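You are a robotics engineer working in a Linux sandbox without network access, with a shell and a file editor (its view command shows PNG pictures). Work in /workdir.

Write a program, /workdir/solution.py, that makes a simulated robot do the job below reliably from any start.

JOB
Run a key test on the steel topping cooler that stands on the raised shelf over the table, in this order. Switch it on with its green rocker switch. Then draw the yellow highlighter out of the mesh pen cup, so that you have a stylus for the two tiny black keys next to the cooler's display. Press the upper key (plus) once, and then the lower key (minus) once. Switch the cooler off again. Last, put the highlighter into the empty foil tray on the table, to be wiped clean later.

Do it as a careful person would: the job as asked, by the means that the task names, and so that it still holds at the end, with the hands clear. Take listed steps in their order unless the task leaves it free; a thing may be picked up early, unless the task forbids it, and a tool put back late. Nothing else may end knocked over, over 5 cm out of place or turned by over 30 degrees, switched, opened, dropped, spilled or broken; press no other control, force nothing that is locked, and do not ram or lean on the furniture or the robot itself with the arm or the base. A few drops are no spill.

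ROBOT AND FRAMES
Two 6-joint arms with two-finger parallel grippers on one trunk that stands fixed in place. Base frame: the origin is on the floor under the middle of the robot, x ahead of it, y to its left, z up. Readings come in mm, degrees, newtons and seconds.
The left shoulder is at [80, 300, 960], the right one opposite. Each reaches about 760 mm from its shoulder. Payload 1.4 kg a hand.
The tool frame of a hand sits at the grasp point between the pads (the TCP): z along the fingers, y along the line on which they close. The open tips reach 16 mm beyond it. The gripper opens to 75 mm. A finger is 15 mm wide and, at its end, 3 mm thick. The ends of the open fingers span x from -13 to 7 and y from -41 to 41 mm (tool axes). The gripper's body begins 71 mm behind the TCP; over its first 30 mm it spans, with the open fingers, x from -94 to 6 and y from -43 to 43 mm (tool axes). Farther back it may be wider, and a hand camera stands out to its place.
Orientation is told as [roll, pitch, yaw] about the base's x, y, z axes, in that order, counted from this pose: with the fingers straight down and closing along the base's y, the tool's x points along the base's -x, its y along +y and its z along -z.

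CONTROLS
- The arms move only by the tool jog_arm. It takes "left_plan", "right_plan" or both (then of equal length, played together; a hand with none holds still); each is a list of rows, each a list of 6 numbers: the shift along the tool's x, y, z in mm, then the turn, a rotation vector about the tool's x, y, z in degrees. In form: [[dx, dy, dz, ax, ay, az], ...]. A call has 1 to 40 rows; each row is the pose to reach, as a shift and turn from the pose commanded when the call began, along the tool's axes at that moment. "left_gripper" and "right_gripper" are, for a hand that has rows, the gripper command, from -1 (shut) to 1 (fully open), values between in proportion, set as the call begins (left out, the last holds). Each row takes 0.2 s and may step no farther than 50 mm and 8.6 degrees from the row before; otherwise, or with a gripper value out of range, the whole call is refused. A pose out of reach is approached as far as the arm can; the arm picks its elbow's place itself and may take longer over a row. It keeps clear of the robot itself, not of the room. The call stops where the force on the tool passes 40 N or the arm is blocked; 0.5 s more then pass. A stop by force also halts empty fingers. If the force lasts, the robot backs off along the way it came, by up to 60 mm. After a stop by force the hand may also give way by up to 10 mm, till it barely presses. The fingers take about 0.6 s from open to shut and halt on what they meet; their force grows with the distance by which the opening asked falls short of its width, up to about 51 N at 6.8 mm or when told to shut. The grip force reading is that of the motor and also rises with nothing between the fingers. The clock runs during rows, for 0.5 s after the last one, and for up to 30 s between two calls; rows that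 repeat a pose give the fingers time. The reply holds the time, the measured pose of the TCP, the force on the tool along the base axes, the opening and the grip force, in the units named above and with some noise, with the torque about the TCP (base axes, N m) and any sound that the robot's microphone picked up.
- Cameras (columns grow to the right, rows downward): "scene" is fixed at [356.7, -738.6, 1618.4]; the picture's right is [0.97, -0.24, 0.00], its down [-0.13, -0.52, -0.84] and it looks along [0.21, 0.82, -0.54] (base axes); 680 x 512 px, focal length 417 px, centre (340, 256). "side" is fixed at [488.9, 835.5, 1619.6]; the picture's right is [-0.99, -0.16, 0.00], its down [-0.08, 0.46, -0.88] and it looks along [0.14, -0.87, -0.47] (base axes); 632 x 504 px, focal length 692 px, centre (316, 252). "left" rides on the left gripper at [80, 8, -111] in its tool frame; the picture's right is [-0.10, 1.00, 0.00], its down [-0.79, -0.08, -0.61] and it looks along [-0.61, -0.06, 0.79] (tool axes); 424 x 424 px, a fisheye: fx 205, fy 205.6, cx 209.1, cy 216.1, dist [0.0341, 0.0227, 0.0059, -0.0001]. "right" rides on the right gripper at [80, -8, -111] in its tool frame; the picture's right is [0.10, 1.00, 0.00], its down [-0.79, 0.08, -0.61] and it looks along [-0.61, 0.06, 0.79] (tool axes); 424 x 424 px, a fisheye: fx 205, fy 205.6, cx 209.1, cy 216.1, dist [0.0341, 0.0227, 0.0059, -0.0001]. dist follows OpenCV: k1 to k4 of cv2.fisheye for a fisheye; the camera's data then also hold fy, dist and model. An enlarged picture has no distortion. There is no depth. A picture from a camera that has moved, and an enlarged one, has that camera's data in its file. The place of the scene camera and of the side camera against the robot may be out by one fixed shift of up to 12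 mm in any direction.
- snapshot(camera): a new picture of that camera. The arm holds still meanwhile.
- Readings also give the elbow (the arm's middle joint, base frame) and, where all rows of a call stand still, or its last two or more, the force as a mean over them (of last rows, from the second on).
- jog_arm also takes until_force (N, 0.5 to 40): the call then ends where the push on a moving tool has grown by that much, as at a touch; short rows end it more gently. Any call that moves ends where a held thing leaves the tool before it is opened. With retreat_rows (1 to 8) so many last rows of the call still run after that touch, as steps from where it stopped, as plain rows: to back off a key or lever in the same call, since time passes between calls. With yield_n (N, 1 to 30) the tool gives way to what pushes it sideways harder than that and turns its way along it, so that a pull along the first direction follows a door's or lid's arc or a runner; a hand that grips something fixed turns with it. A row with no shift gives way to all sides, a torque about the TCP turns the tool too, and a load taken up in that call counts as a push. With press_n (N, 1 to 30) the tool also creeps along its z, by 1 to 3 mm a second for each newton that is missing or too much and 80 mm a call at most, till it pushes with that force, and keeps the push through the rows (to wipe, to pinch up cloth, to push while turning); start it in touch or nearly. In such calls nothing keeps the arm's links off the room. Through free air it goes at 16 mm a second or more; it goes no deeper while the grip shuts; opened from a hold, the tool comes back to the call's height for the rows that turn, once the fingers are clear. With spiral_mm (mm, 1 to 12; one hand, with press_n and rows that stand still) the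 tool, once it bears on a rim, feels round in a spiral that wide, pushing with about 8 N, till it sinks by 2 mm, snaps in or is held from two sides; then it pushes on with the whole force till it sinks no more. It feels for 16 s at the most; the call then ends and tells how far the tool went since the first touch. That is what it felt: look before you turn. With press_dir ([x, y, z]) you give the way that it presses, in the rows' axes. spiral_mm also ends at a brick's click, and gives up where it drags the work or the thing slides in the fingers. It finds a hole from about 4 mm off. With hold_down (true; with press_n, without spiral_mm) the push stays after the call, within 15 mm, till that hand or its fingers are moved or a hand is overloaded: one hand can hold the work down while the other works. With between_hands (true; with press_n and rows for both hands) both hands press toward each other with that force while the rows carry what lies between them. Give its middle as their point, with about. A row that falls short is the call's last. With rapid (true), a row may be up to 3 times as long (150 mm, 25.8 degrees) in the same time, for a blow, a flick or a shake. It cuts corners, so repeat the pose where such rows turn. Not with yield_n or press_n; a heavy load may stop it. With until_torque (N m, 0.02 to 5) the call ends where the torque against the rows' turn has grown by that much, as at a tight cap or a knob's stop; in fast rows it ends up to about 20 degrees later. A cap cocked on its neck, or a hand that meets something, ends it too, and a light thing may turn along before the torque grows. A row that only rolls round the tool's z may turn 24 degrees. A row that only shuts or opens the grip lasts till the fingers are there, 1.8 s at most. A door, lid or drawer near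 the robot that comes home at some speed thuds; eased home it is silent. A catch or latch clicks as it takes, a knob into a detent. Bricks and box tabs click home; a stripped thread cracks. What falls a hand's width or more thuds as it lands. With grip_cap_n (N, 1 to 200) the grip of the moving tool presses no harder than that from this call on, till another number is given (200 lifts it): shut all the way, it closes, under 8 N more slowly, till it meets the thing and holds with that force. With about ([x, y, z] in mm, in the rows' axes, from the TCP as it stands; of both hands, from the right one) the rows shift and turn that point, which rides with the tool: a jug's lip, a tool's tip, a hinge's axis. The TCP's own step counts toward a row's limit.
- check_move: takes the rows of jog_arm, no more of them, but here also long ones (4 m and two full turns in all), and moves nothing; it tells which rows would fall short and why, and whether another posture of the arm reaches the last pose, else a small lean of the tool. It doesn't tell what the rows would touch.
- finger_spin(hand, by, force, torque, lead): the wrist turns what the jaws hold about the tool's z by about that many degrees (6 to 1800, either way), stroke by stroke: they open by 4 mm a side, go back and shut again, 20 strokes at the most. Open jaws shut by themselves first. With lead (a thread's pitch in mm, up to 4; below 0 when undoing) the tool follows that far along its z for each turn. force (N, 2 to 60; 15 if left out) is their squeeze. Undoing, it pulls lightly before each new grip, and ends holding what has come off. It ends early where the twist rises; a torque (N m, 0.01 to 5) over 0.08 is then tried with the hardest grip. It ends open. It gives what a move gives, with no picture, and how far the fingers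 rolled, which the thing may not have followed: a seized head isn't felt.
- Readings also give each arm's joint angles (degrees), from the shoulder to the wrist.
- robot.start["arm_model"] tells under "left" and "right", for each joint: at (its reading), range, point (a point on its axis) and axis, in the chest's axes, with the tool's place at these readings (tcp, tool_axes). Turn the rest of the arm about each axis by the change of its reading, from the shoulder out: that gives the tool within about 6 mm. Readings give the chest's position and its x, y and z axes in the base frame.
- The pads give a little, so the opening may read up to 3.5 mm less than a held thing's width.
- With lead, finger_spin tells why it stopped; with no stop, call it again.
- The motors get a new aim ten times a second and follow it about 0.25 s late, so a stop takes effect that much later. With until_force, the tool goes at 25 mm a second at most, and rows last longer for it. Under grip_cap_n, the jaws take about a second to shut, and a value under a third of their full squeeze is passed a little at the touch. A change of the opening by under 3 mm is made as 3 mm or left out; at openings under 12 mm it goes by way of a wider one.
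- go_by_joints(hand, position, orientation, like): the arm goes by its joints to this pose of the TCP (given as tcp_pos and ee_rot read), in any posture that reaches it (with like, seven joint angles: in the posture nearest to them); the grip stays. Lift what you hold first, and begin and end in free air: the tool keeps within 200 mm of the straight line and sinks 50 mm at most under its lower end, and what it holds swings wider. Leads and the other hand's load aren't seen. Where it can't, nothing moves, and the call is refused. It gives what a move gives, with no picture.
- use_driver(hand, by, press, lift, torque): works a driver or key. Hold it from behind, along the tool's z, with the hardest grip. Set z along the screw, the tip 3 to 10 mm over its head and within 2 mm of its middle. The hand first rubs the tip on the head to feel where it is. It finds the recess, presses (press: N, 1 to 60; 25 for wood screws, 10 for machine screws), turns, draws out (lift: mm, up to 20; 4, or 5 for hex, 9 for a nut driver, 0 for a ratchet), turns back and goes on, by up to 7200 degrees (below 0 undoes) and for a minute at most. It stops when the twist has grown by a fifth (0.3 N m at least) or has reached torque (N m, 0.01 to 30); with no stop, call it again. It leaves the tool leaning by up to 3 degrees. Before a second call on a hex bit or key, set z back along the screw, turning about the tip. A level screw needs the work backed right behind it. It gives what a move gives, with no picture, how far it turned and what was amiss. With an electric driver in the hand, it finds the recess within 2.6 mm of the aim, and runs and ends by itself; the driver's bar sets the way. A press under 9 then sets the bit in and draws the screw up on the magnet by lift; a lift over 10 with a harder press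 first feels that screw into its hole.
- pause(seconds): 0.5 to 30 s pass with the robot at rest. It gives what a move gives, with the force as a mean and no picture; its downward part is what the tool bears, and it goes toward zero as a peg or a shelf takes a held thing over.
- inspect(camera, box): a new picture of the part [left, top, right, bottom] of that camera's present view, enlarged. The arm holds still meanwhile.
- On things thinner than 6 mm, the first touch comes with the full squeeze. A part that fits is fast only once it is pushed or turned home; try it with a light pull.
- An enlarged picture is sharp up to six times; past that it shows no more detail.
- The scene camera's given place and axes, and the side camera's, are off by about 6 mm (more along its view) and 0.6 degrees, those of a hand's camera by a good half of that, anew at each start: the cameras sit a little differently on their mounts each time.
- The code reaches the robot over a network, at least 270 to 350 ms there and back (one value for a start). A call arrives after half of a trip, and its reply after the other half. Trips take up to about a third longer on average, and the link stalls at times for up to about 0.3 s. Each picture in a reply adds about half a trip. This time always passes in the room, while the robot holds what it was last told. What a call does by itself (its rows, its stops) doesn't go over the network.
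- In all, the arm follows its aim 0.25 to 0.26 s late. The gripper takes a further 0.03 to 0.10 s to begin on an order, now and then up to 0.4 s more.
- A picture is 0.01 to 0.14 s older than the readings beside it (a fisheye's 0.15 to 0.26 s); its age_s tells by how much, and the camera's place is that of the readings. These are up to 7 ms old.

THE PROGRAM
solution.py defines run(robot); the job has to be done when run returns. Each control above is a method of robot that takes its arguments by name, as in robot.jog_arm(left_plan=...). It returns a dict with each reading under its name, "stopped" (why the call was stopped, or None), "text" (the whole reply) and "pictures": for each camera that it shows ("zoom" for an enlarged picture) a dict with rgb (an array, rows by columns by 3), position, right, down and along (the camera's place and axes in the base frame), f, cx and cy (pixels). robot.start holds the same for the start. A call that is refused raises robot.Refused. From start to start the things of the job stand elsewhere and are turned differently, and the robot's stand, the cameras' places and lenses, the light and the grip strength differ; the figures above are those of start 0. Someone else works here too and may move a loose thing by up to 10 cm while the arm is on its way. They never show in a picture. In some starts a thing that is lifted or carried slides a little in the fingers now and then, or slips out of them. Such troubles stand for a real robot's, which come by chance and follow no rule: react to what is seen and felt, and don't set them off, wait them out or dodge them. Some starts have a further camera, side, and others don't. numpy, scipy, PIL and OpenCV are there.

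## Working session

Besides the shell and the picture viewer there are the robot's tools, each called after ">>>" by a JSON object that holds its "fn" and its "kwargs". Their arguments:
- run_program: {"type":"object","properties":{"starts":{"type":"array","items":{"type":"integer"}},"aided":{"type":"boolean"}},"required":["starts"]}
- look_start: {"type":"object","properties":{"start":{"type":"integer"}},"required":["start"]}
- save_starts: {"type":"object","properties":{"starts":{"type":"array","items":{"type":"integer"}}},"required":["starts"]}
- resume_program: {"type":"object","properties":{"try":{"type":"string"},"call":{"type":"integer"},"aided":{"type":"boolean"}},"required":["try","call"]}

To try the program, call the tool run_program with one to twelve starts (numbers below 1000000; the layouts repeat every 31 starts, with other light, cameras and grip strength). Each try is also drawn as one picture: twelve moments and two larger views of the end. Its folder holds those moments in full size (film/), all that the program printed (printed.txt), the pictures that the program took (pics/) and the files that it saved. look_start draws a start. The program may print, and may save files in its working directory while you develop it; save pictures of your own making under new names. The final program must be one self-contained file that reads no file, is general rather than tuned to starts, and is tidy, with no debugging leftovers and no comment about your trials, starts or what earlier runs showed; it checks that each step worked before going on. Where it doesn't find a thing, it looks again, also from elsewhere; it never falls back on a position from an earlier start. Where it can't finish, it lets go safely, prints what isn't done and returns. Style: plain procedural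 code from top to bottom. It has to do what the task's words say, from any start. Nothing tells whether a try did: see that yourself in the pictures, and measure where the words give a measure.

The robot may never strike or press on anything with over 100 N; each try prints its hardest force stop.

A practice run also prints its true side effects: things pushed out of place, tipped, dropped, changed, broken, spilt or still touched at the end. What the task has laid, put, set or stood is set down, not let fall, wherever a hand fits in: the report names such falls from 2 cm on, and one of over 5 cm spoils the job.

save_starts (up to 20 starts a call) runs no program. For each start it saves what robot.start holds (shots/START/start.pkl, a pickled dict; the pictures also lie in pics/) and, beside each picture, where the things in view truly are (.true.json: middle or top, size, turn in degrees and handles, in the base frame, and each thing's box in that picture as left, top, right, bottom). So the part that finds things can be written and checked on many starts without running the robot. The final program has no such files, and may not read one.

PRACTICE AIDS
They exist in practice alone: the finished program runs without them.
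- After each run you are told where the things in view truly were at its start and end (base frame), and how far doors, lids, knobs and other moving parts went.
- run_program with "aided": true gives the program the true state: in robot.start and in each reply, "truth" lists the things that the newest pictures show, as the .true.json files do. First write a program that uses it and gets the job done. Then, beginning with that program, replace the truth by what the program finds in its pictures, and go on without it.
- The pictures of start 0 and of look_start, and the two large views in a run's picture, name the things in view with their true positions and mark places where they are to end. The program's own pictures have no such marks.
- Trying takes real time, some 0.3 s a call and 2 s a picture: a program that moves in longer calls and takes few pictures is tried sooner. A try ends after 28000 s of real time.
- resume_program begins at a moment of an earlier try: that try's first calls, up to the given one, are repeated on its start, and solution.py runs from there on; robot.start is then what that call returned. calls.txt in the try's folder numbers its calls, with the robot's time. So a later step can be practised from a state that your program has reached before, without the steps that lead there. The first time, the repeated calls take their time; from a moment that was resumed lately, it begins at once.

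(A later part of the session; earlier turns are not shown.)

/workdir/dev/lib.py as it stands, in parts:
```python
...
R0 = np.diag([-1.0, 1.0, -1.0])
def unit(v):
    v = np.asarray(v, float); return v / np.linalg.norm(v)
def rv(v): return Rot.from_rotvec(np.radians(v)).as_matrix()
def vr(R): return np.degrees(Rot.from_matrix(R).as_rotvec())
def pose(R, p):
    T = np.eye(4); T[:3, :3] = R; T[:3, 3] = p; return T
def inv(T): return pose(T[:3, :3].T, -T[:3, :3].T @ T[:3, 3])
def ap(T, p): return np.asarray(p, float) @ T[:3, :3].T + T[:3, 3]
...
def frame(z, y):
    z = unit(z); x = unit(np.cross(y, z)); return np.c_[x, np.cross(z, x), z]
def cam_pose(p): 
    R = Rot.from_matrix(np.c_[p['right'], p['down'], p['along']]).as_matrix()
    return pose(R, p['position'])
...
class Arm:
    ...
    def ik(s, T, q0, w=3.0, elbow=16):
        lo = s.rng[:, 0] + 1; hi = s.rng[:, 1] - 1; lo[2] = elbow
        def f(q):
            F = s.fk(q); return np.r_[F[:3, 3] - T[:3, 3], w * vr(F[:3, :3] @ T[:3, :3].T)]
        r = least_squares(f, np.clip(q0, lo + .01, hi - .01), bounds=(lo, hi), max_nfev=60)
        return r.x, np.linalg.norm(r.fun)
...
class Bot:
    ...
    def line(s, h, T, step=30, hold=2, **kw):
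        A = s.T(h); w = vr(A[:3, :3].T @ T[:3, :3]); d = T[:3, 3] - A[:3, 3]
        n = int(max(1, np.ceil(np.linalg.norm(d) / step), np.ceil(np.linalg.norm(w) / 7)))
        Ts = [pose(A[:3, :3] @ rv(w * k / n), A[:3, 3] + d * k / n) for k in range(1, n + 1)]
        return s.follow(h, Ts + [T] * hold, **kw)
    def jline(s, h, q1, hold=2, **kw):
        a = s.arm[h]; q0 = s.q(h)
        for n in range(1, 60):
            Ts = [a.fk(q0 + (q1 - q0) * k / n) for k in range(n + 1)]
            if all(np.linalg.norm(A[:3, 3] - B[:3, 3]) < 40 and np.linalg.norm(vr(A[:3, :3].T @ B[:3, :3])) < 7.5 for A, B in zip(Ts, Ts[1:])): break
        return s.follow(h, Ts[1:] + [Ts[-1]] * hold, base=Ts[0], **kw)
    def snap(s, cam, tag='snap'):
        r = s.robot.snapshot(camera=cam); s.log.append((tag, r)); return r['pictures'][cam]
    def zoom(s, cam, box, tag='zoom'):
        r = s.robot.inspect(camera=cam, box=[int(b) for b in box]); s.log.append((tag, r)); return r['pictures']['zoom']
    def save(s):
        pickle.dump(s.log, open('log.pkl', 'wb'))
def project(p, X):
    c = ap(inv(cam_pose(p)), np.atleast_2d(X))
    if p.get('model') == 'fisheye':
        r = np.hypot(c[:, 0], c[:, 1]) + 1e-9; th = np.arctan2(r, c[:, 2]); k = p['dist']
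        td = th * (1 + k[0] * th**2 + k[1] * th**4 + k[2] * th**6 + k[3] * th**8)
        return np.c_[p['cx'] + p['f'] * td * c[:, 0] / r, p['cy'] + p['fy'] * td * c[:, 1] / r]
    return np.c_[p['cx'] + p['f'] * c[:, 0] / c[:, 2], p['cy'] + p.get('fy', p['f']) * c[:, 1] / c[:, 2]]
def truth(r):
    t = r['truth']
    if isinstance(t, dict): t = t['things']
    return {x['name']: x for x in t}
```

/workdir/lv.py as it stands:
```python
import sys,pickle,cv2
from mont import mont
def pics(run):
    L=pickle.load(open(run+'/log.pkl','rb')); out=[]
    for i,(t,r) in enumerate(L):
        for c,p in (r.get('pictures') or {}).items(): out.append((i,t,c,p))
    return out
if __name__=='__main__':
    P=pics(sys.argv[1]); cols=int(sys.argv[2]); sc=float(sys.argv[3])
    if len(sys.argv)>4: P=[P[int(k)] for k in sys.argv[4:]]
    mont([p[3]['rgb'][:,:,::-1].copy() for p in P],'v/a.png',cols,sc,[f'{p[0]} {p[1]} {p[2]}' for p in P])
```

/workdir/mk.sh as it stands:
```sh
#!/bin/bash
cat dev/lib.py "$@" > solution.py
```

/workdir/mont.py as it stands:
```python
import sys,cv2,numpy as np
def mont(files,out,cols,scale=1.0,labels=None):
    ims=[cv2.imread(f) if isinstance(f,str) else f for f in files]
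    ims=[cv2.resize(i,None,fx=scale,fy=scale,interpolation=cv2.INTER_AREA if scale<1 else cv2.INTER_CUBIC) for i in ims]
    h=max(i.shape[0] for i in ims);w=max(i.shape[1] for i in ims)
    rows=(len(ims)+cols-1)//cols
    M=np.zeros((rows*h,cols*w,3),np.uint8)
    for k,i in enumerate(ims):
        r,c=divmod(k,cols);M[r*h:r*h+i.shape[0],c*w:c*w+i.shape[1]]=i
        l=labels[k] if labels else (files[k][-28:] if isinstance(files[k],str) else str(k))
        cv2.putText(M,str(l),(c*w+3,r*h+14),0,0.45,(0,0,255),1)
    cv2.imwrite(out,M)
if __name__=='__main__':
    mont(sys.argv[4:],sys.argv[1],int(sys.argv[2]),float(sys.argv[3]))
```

View /workdir/v/b.png

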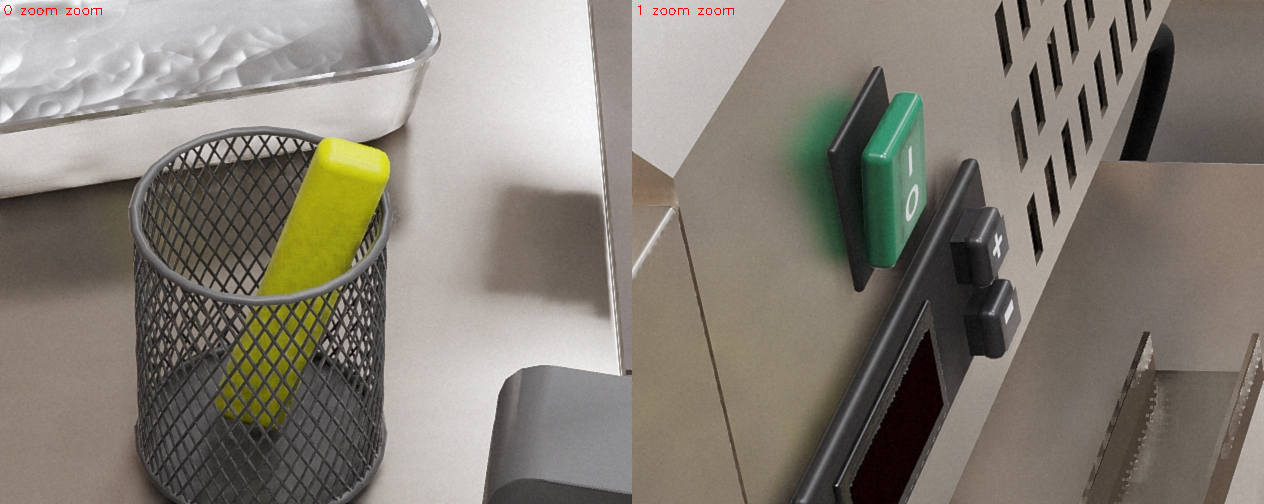

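View /workdir/v/a.png

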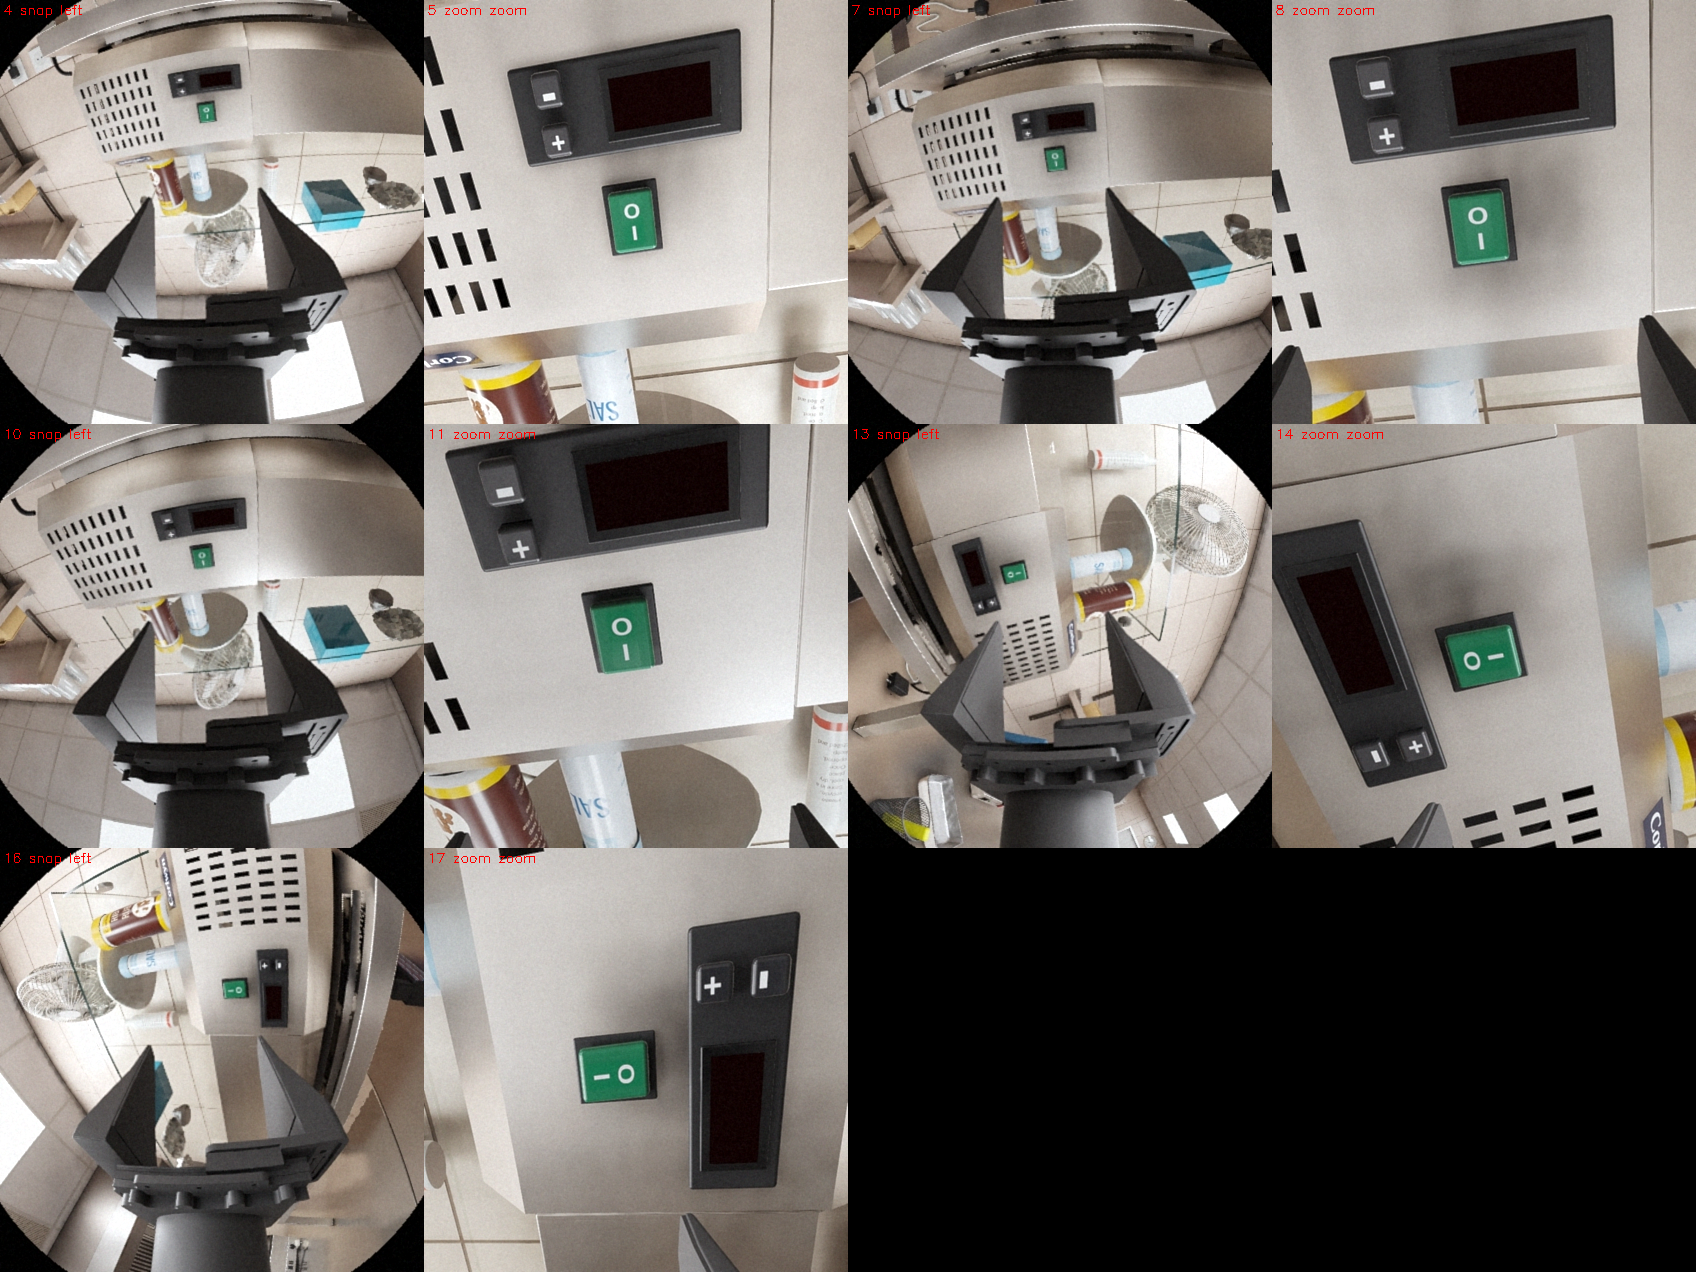

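```bash
cd /workdir
cat > t1.py <<'E'
import sys; sys.path.insert(0,'dev')
from lib import *
from lv import pics
from mont import mont
P=pics('runs/003_start0')
ly=unit([-0.122,0.9925,0]); n=np.cross(ly,[0,0,1]); W=pose(np.c_[n,ly,[0,0,1]],[760,372,1250])
# minus, plus, O, I, bezel RB, LB, LT, RT, disp RB LB LT RT
obs={3:([424,0],[(549,97),(558,143),(631,211),(634,233),(508,71),(741,29),(741,129),(527,166),(608,79),(710,61),(712,117),(613,133)]),
5:([1272,0],[(1377,84),(1387,136),(1477,215),(1481,241),(1329,58),(1611,16),(1615,126),(1352,163),(1451,66),(1577,48),(1580,109),(1457,125)]),
7:([424,424],[(505,492),(520,548),(621,626),(625,652),(446,451),None,(768,525),(482,572),(583,471),(728,441),(728,513),(590,532)]),
9:([1272,424],[(1375,756),(1415,747),(1472,661),(1496,656),(1360,786),None,(1360,520),(1448,768),(1347,694),(1296,572),(1349,561),(1394,686)]),
11:([424,848],[(764,980),(712,985),(626,1074),(602,1076),(799,912),(776,1187),(690,1190),(689,928),(763,1050),(755,1163),(709,1165),(712,1054)])}
X0=np.array([[-5,-30,-59],[-5,-30,-40],[-3,0,-4],[-3,0,5],[2,-43,-68],[2,43,-68],[2,43,-32],[2,-43,-32],[2,-8,-60],[2,32,-60],[2,32,-40],[2,-8,-40]],float)
ks=list(obs)
def res(x):
    X=x[:36].reshape(12,3); out=[]
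    for j,k in enumerate(ks):
        d=x[36+6*j:42+6*j]; Wk=W@pose(rv(d[3:]),d[:3])
        u=project(P[k][3],ap(Wk,X))
        for i,o in enumerate(obs[k][1]):
            if o: out+=list(u[i]-(np.array(o)-obs[k][0]))
        out+=list(d*0.005)
    out+=list((X[1]-X0[1])*3)+[3*(X[2,2]+X[3,2])/2,3*(X[2,1]),3*X[3,1]]+list(3*(X[4:8,0]-X[4,0]))+list(3*(X[8:,0]-X[8,0]))
    return np.array(out)
r=least_squares(res,np.r_[X0.ravel(),np.zeros(30)])
print(r.x[:36].reshape(12,3).round(1)); print(r.x[36:].reshape(5,6).round(1),np.std(r.fun))
Ws={}
ims=[]
for j,k in enumerate(ks):
    d=r.x[36+6*j:42+6*j]; Wk=W@pose(rv(d[3:]),d[:3]); Ws[k]=Ws[k-1]=Wk
    C=cam_pose(P[k][3]); Ct=W@inv(Wk)@C; print('cam true-read',(Ct[:3,3]-C[:3,3]).round(1),vr(Ct[:3,:3]@C[:3,:3].T).round(1))
    yy,zz=np.meshgrid(np.arange(80,-200,-1/3),np.arange(70,-130,-1/3))
    u=project(P[k-1][3],ap(Wk,np.c_[np.full(yy.size,8),yy.ravel(),zz.ravel()])).reshape(*yy.shape,2).astype(np.float32)
    ims.append(cv2.remap(P[k-1][3]['rgb'][:,:,::-1].copy(),u,None,cv2.INTER_CUBIC))
pickle.dump(Ws,open('v/Ws.pkl','wb'))
mont([ims[2],ims[4]],'v/a.png',2)
E
python3 t1.py
```

```text
[[ -6.1 -29.5 -58. ]
 [ -5.  -30.  -40. ]
 [ -1.4   0.1  -5.2]
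 [ -1.8  -0.    5.2]
 [  4.2 -47.8 -70.1]
 [  4.1  59.2 -68.3]
 [  4.1  58.2 -31.1]
 [  4.2 -48.9 -31.4]
 [ -0.1  -2.5 -59.5]
 [  0.   45.3 -59.3]
 [ -0.1  44.9 -39. ]
 [ -0.1  -3.7 -39.9]]
[[ 18.7  -2.  -38.9  -3.    2.5   1.3]
 [ 12.9  -2.1 -30.8  -2.5   1.3   0.9]
 [ 21.5  -5.9 -31.8  -3.7   2.6   2.6]
 [ 22.1  -2.1 -38.8  -1.9   4.5   0.4]
 [ 24.    1.2 -26.   -3.6   1.    2.3]] 0.8327873774281523
cam true-read [-17.1  11.1  25.4] [ 3.3 -2.1 -1.3]
cam true-read [-12.7   6.8  25.5] [ 2.7 -0.9 -0.9]
cam true-read [-18.1  22.   22.2] [ 4.  -2.2 -2.6]
cam true-read [-22.2   1.   20.5] [ 2.5 -4.3 -0.4]
cam true-read [-27.9   7.8  16.6] [ 3.7 -0.5 -2.3]
```

View /workdir/v/a.png

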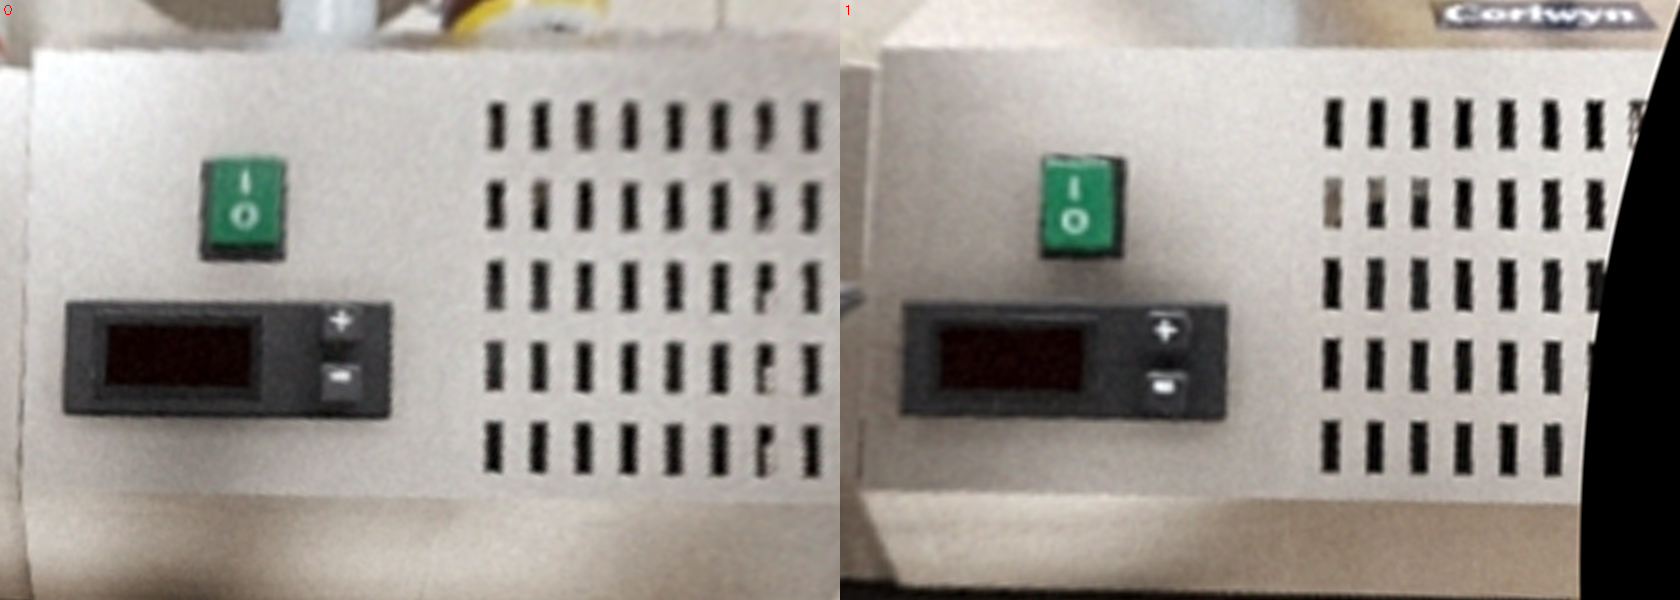

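```bash
cd /workdir; cat > dev/e2.py <<'E'
def run(robot):
    b = Bot(robot); b.log.append(('start', robot.start))
    tr = truth(robot.start)
    sw = np.array(tr['topping cooler power switch']['centre']); ly = unit(tr['topping cooler power switch']['axis']); n = np.cross(ly, [0, 0, 1])
    h = 'left' if sw[1] > 0 else 'right'; a = b.arm[h]
    try:
        for hh in ('left', 'right'):
            T = b.T(hh); T = pose(rv([0, -25, 0]) @ T[:3, :3], T[:3, 3] + [0, 0, 140])
            b.line(hh, T, hold=0)
            T = pose(rv([0, -50, 0]) @ R0, [330, T[1, 3], 1080])
            r = b.line(hh, T); b.snap(hh, 'look')
        for cam in ('scene', 'side'):
            p = b.snap(cam, 'fixed')
            for name, X, size in (('panel', sw - [0, 0, 30] - 60 * ly, 150), ('pen', tr['highlighter']['centre'], 80), ('tray', tr['foil tray']['centre'], 170)):
                u = project(p, X)[0]; w = size * p['f'] / np.linalg.norm(X - p['position'])
                H, Wd = p['rgb'].shape[:2]
                try: b.zoom(cam, [max(0, u[0] - w), max(0, u[1] - w), min(Wd, u[0] + w), min(H, u[1] + w)], name)
                except robot.Refused as e: print(e)
        for k, (dist, dy, dz, pitch, yaw, roll) in enumerate([(230, 0, -80, -20, 0, 0), (130, 0, -30, 10, 0, 0), (140, -100, -30, 10, 25, 60), (120, 0, -20, 20, 0, 90), (140, 30, 20, 10, -25, 20), (130, 0, -20, 15, 0, -90), (200, -120, -120, 0, 0, -40), (130, -30, -45, 30, 0, 0)]):
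            zz = rv([0, 0, yaw]) @ (n * np.cos(np.radians(pitch)) + np.array([0, 0, 1]) * np.sin(np.radians(pitch)))
            T = pose(frame(zz, rv([0, 0, yaw]) @ ly) @ rv([0, 0, roll]), sw - n * dist + ly * dy + [0, 0, dz])
            q, e = a.ik(T, b.q(h))
            r = b.jline(h, q, hold=3, tag='view')
            p = b.snap(h, 'hand')
            if k in (1, 2, 3, 4, 5):
                u = project(p, sw - [0, 0, 30] - 40 * ly)[0]
                try: z = b.zoom(h, np.clip([u[0] - 90, u[1] - 90, u[0] + 90, u[1] + 90], 0, 424), 'handzoom')
                except robot.Refused as e: print(e)
    finally:
        b.save()
E
./mk.sh dev/e2.py
```

```text
(no output)
```

>>> {"fn": "run_program", "kwargs": {"starts": [1,2,3,4,5,30], "aided": true}}

```text
start 1: the program ran to its end; ended at 43 s after 35 calls; force stops 0; side effects: none; picture: runs/004_start1/film.png
truly, at the start (base frame, mm): topping cooler power switch middle [752.0, -408.0, 1250.0], turned to -7.0 degrees (shut -7.0, open 7.0); highlighter middle [401.0, -456.0, 914.0], turned -48.0 degrees; topping cooler warmer key middle [728.0, -426.0, 1210.0], slid to -0.0 (shut 0.0, open 2.0); topping cooler colder key middle [728.0, -426.0, 1191.0], slid to -0.0 (shut 0.0, open 2.0); foil tray middle [232.0, -586.0, 871.0], turned -153.0 degrees; mesh pen cup middle [411.0, -464.0, 899.0], turned -48.0 degrees; pan divider bar middle [761.0, -372.0, 1115.0], turned -47.0 degrees; power adaptor middle [675.0, -651.0, 865.0], turned -33.0 degrees; pail lid middle [509.0, -408.0, 458.0], turned -126.0 degrees
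truly, at the end (base frame, mm): topping cooler power switch middle [752.0, -408.0, 1250.0], turned to -7.0 degrees (shut -7.0, open 7.0); highlighter middle [401.0, -456.0, 914.0], turned -48.0 degrees; topping cooler warmer key middle [728.0, -426.0, 1210.0], slid to -0.0 (shut 0.0, open 2.0); topping cooler colder key middle [728.0, -426.0, 1191.0], slid to -0.0 (shut 0.0, open 2.0); foil tray middle [232.0, -586.0, 871.0], turned -153.0 degrees; pan divider bar middle [761.0, -372.0, 1115.0], turned -47.0 degrees; salt shaker middle [781.0, -505.0, 1407.0], turned -108.0 degrees; spice shaker middle [714.0, -543.0, 1415.0], turned -100.0 degrees; mesh pen cup middle [411.0, -464.0, 899.0], turned -48.0 degrees; pan divider bar middle [997.0, -156.0, 1115.0], turned -48.0 degrees
truly, parts that move: topping cooler power switch turns from -7 (shut) to 7 (open) degrees: -7 at the start, -7 to -7 on the way, -7 at the end; topping cooler warmer key slides from 0 (shut) to 2 (open) mm: -0 at the start, -0 to -0 on the way, -0 at the end; topping cooler colder key slides from 0 (shut) to 2 (open) mm: -0 at the start, -0 to -0 on the way, -0 at the end

start 2: the program ran to its end; ended at 44 s after 35 calls; force stops 0; side effects: none; picture: runs/004_start2/film.png
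truly, at the start (base frame, mm): topping cooler power switch middle [779.0, 166.0, 1250.0], turned to -7.0 degrees (shut -7.0, open 7.0); highlighter middle [555.0, -109.0, 914.0], turned -4.0 degrees; topping cooler warmer key middle [774.0, 136.0, 1210.0], slid to -0.0 (shut 0.0, open 2.0); topping cooler colder key middle [774.0, 136.0, 1191.0], slid to -0.0 (shut 0.0, open 2.0); foil tray middle [575.0, -382.0, 871.0], turned 62.0 degrees; mesh pen cup middle [568.0, -108.0, 899.0], turned -4.0 degrees; pan divider bar middle [760.0, 198.0, 1115.0], turned -4.0 degrees
truly, at the end (base frame, mm): topping cooler power switch middle [779.0, 166.0, 1250.0], turned to -7.0 degrees (shut -7.0, open 7.0); highlighter middle [555.0, -109.0, 914.0], turned -4.0 degrees; topping cooler warmer key middle [774.0, 136.0, 1210.0], slid to -0.0 (shut 0.0, open 2.0); topping cooler colder key middle [774.0, 136.0, 1191.0], slid to -0.0 (shut 0.0, open 2.0); foil tray middle [575.0, -382.0, 871.0], turned 62.0 degrees; pan divider bar middle [760.0, 198.0, 1115.0], turned -4.0 degrees; salt shaker middle [866.0, 115.0, 1407.0], turned -64.0 degrees; spice shaker middle [843.0, 41.0, 1415.0], turned -56.0 degrees; mesh pen cup middle [568.0, -108.0, 899.0], turned -4.0 degrees; pan divider bar middle [785.0, 517.0, 1115.0], turned -5.0 degrees
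truly, parts that move: topping cooler power switch turns from -7 (shut) to 7 (open) degrees: -7 at the start, -7 to -7 on the way, -7 at the end; topping cooler warmer key slides from 0 (shut) to 2 (open) mm: -0 at the start, -0 to -0 on the way, -0 at the end; topping cooler colder key slides from 0 (shut) to 2 (open) mm: -0 at the start, -0 to -0 on the way, -0 at the end; desk fan speed dial turns from 0 (shut) to 180 (open) degrees: 0 at the start, 0 to 0 on the way, 0 at the end

start 3: the program ran to its end; ended at 47 s after 35 calls; force stops 0; side effects: none; picture: runs/004_start3/film.png
truly, at the start (base frame, mm): topping cooler power switch middle [785.0, 441.0, 1250.0], turned to -7.0 degrees (shut -7.0, open 7.0); highlighter middle [597.0, 141.0, 914.0], turned 3.0 degrees; topping cooler warmer key middle [783.0, 411.0, 1210.0], slid to -0.0 (shut 0.0, open 2.0); topping cooler colder key middle [783.0, 411.0, 1191.0], slid to -0.0 (shut 0.0, open 2.0); foil tray middle [582.0, -43.0, 871.0], turned -167.0 degrees; mesh pen cup middle [610.0, 144.0, 899.0], turned 3.0 degrees; tray sealer power switch middle [774.0, -484.0, 891.0], turned to -7.0 degrees (shut -7.0, open 7.0)
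truly, at the end (base frame, mm): topping cooler power switch middle [785.0, 441.0, 1250.0], turned to -7.0 degrees (shut -7.0, open 7.0); highlighter middle [597.0, 141.0, 914.0], turned 3.0 degrees; topping cooler warmer key middle [783.0, 411.0, 1210.0], slid to -0.0 (shut 0.0, open 2.0); topping cooler colder key middle [783.0, 411.0, 1191.0], slid to -0.0 (shut 0.0, open 2.0); foil tray middle [582.0, -43.0, 871.0], turned -167.0 degrees; pan divider bar middle [762.0, 471.0, 1115.0], turned 3.0 degrees; salt shaker middle [878.0, 402.0, 1407.0], turned -57.0 degrees; spice shaker middle [863.0, 326.0, 1415.0], turned -49.0 degrees; mesh pen cup middle [610.0, 144.0, 899.0], turned 3.0 degrees; pan divider bar middle [747.0, 791.0, 1115.0], turned 2.0 degrees
truly, parts that move: topping cooler power switch turns from -7 (shut) to 7 (open) degrees: -7 at the start, -7 to -7 on the way, -7 at the end; topping cooler warmer key slides from 0 (shut) to 2 (open) mm: -0 at the start, -0 to -0 on the way, -0 at the end; topping cooler colder key slides from 0 (shut) to 2 (open) mm: -0 at the start, -0 to -0 on the way, -0 at the end; tray sealer power switch turns from -7 (shut) to 7 (open) degrees: -7 at the start, -7 to -7 on the way, -7 at the end; desk fan speed dial turns from 0 (shut) to 180 (open) degrees: 0 at the start, 0 to 0 on the way, 0 at the end

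start 4: the program ran to its end; ended at 45 s after 35 calls; force stops 0; side effects: none; picture: runs/004_start4/film.png
truly, at the start (base frame, mm): topping cooler power switch middle [403.0, 762.0, 1250.0], turned to -7.0 degrees (shut -7.0, open 7.0); highlighter middle [443.0, 411.0, 914.0], turned 41.0 degrees; topping cooler warmer key middle [421.0, 738.0, 1210.0], slid to -0.0 (shut 0.0, open 2.0); topping cooler colder key middle [421.0, 738.0, 1191.0], slid to -0.0 (shut 0.0, open 2.0); foil tray middle [699.0, 296.0, 871.0], turned 138.0 degrees; mesh pen cup middle [451.0, 420.0, 899.0], turned 41.0 degrees
truly, at the end (base frame, mm): topping cooler power switch middle [403.0, 762.0, 1250.0], turned to -7.0 degrees (shut -7.0, open 7.0); highlighter middle [443.0, 411.0, 914.0], turned 41.0 degrees; topping cooler warmer key middle [421.0, 738.0, 1210.0], slid to -0.0 (shut 0.0, open 2.0); topping cooler colder key middle [421.0, 738.0, 1191.0], slid to -0.0 (shut 0.0, open 2.0); foil tray middle [699.0, 296.0, 871.0], turned 138.0 degrees; pan divider bar middle [367.0, 772.0, 1115.0], turned 42.0 degrees; salt shaker middle [501.0, 789.0, 1407.0], turned -19.0 degrees; spice shaker middle [537.0, 721.0, 1415.0], turned -11.0 degrees; mesh pen cup middle [451.0, 420.0, 899.0], turned 41.0 degrees; pan divider bar middle [156.0, 1013.0, 1115.0], turned 41.0 degrees
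truly, parts that move: topping cooler power switch turns from -7 (shut) to 7 (open) degrees: -7 at the start, -7 to -7 on the way, -7 at the end; topping cooler warmer key slides from 0 (shut) to 2 (open) mm: -0 at the start, -0 to -0 on the way, -0 at the end; topping cooler colder key slides from 0 (shut) to 2 (open) mm: -0 at the start, -0 to -0 on the way, -0 at the end; desk fan speed dial turns from 0 (shut) to 180 (open) degrees: 0 at the start, 0 to 0 on the way, 0 at the end

start 5: the program ran to its end; ended at 46 s after 35 calls; force stops 0; side effects: none; picture: runs/004_start5/film.png
truly, at the start (base frame, mm): topping cooler power switch middle [750.0, 269.0, 1250.0], turned to -7.0 degrees (shut -7.0, open 7.0); highlighter middle [557.0, -28.0, 914.0], turned 2.0 degrees; topping cooler warmer key middle [748.0, 239.0, 1210.0], slid to -0.0 (shut 0.0, open 2.0); topping cooler colder key middle [748.0, 239.0, 1191.0], slid to -0.0 (shut 0.0, open 2.0); foil tray middle [592.0, -231.0, 871.0], turned 60.0 degrees; mesh pen cup middle [570.0, -25.0, 899.0], turned 2.0 degrees; pan divider bar middle [728.0, 299.0, 1115.0], turned 2.0 degrees
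truly, at the end (base frame, mm): topping cooler power switch middle [750.0, 269.0, 1250.0], turned to -7.0 degrees (shut -7.0, open 7.0); highlighter middle [557.0, -28.0, 914.0], turned 2.0 degrees; topping cooler warmer key middle [748.0, 239.0, 1210.0], slid to -0.0 (shut 0.0, open 2.0); topping cooler colder key middle [748.0, 239.0, 1191.0], slid to -0.0 (shut 0.0, open 2.0); foil tray middle [592.0, -231.0, 871.0], turned 60.0 degrees; pan divider bar middle [728.0, 299.0, 1115.0], turned 2.0 degrees; salt shaker middle [842.0, 228.0, 1407.0], turned -58.0 degrees; spice shaker middle [827.0, 152.0, 1415.0], turned -50.0 degrees; mesh pen cup middle [570.0, -25.0, 899.0], turned 2.0 degrees; pan divider bar middle [719.0, 619.0, 1115.0], turned 1.0 degrees
truly, parts that move: topping cooler power switch turns from -7 (shut) to 7 (open) degrees: -7 at the start, -7 to -7 on the way, -7 at the end; topping cooler warmer key slides from 0 (shut) to 2 (open) mm: -0 at the start, -0 to -0 on the way, -0 at the end; topping cooler colder key slides from 0 (shut) to 2 (open) mm: -0 at the start, -0 to -0 on the way, -0 at the end; desk fan speed dial turns from 0 (shut) to 180 (open) degrees: 0 at the start, 0 to 0 on the way, 0 at the end; tape roll turns from 0 (shut) to 360 (open) degrees: -0 at the start, -0 to -0 on the way, -0 at the end

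start 30: the program ran to its end; ended at 44 s after 35 calls; force stops 0; side effects: none; picture: runs/004_start30/film.png
truly, at the start (base frame, mm): topping cooler power switch middle [418.0, 745.0, 1250.0], turned to -7.0 degrees (shut -7.0, open 7.0); highlighter middle [452.0, 393.0, 914.0], turned 40.0 degrees; topping cooler warmer key middle [435.0, 720.0, 1210.0], slid to -0.0 (shut 0.0, open 2.0); topping cooler colder key middle [435.0, 720.0, 1191.0], slid to -0.0 (shut 0.0, open 2.0); foil tray middle [622.0, 287.0, 871.0], turned -63.0 degrees; mesh pen cup middle [461.0, 402.0, 899.0], turned 40.0 degrees
truly, at the end (base frame, mm): topping cooler power switch middle [418.0, 745.0, 1250.0], turned to -7.0 degrees (shut -7.0, open 7.0); highlighter middle [452.0, 393.0, 914.0], turned 40.0 degrees; topping cooler warmer key middle [435.0, 720.0, 1210.0], slid to -0.0 (shut 0.0, open 2.0); topping cooler colder key middle [435.0, 720.0, 1191.0], slid to -0.0 (shut 0.0, open 2.0); foil tray middle [622.0, 287.0, 871.0], turned -63.0 degrees; pan divider bar middle [382.0, 755.0, 1115.0], turned 41.0 degrees; salt shaker middle [515.0, 770.0, 1407.0], turned -20.0 degrees; spice shaker middle [550.0, 702.0, 1415.0], turned -12.0 degrees; pan divider bar middle [174.0, 999.0, 1115.0], turned 40.0 degrees; mesh pen cup middle [461.0, 402.0, 899.0], turned 40.0 degrees
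truly, parts that move: topping cooler power switch turns from -7 (shut) to 7 (open) degrees: -7 at the start, -7 to -7 on the way, -7 at the end; topping cooler warmer key slides from 0 (shut) to 2 (open) mm: -0 at the start, -0 to -0 on the way, -0 at the end; topping cooler colder key slides from 0 (shut) to 2 (open) mm: -0 at the start, -0 to -0 on the way, -0 at the end; desk fan speed dial turns from 0 (shut) to 180 (open) degrees: 0 at the start, 0 to 0 on the way, 0 at the end
```

```bash
cd /workdir
python3 lv.py runs/004_start3 4 0.7 0 1 2 3 4 5 6 7 8 9 10 11; cp v/a.png v/b.png; python3 lv.py runs/004_start1 4 0.7 0 1 2 3 4 5 6 7 8 9 10 11
```

```text
(no output)
```

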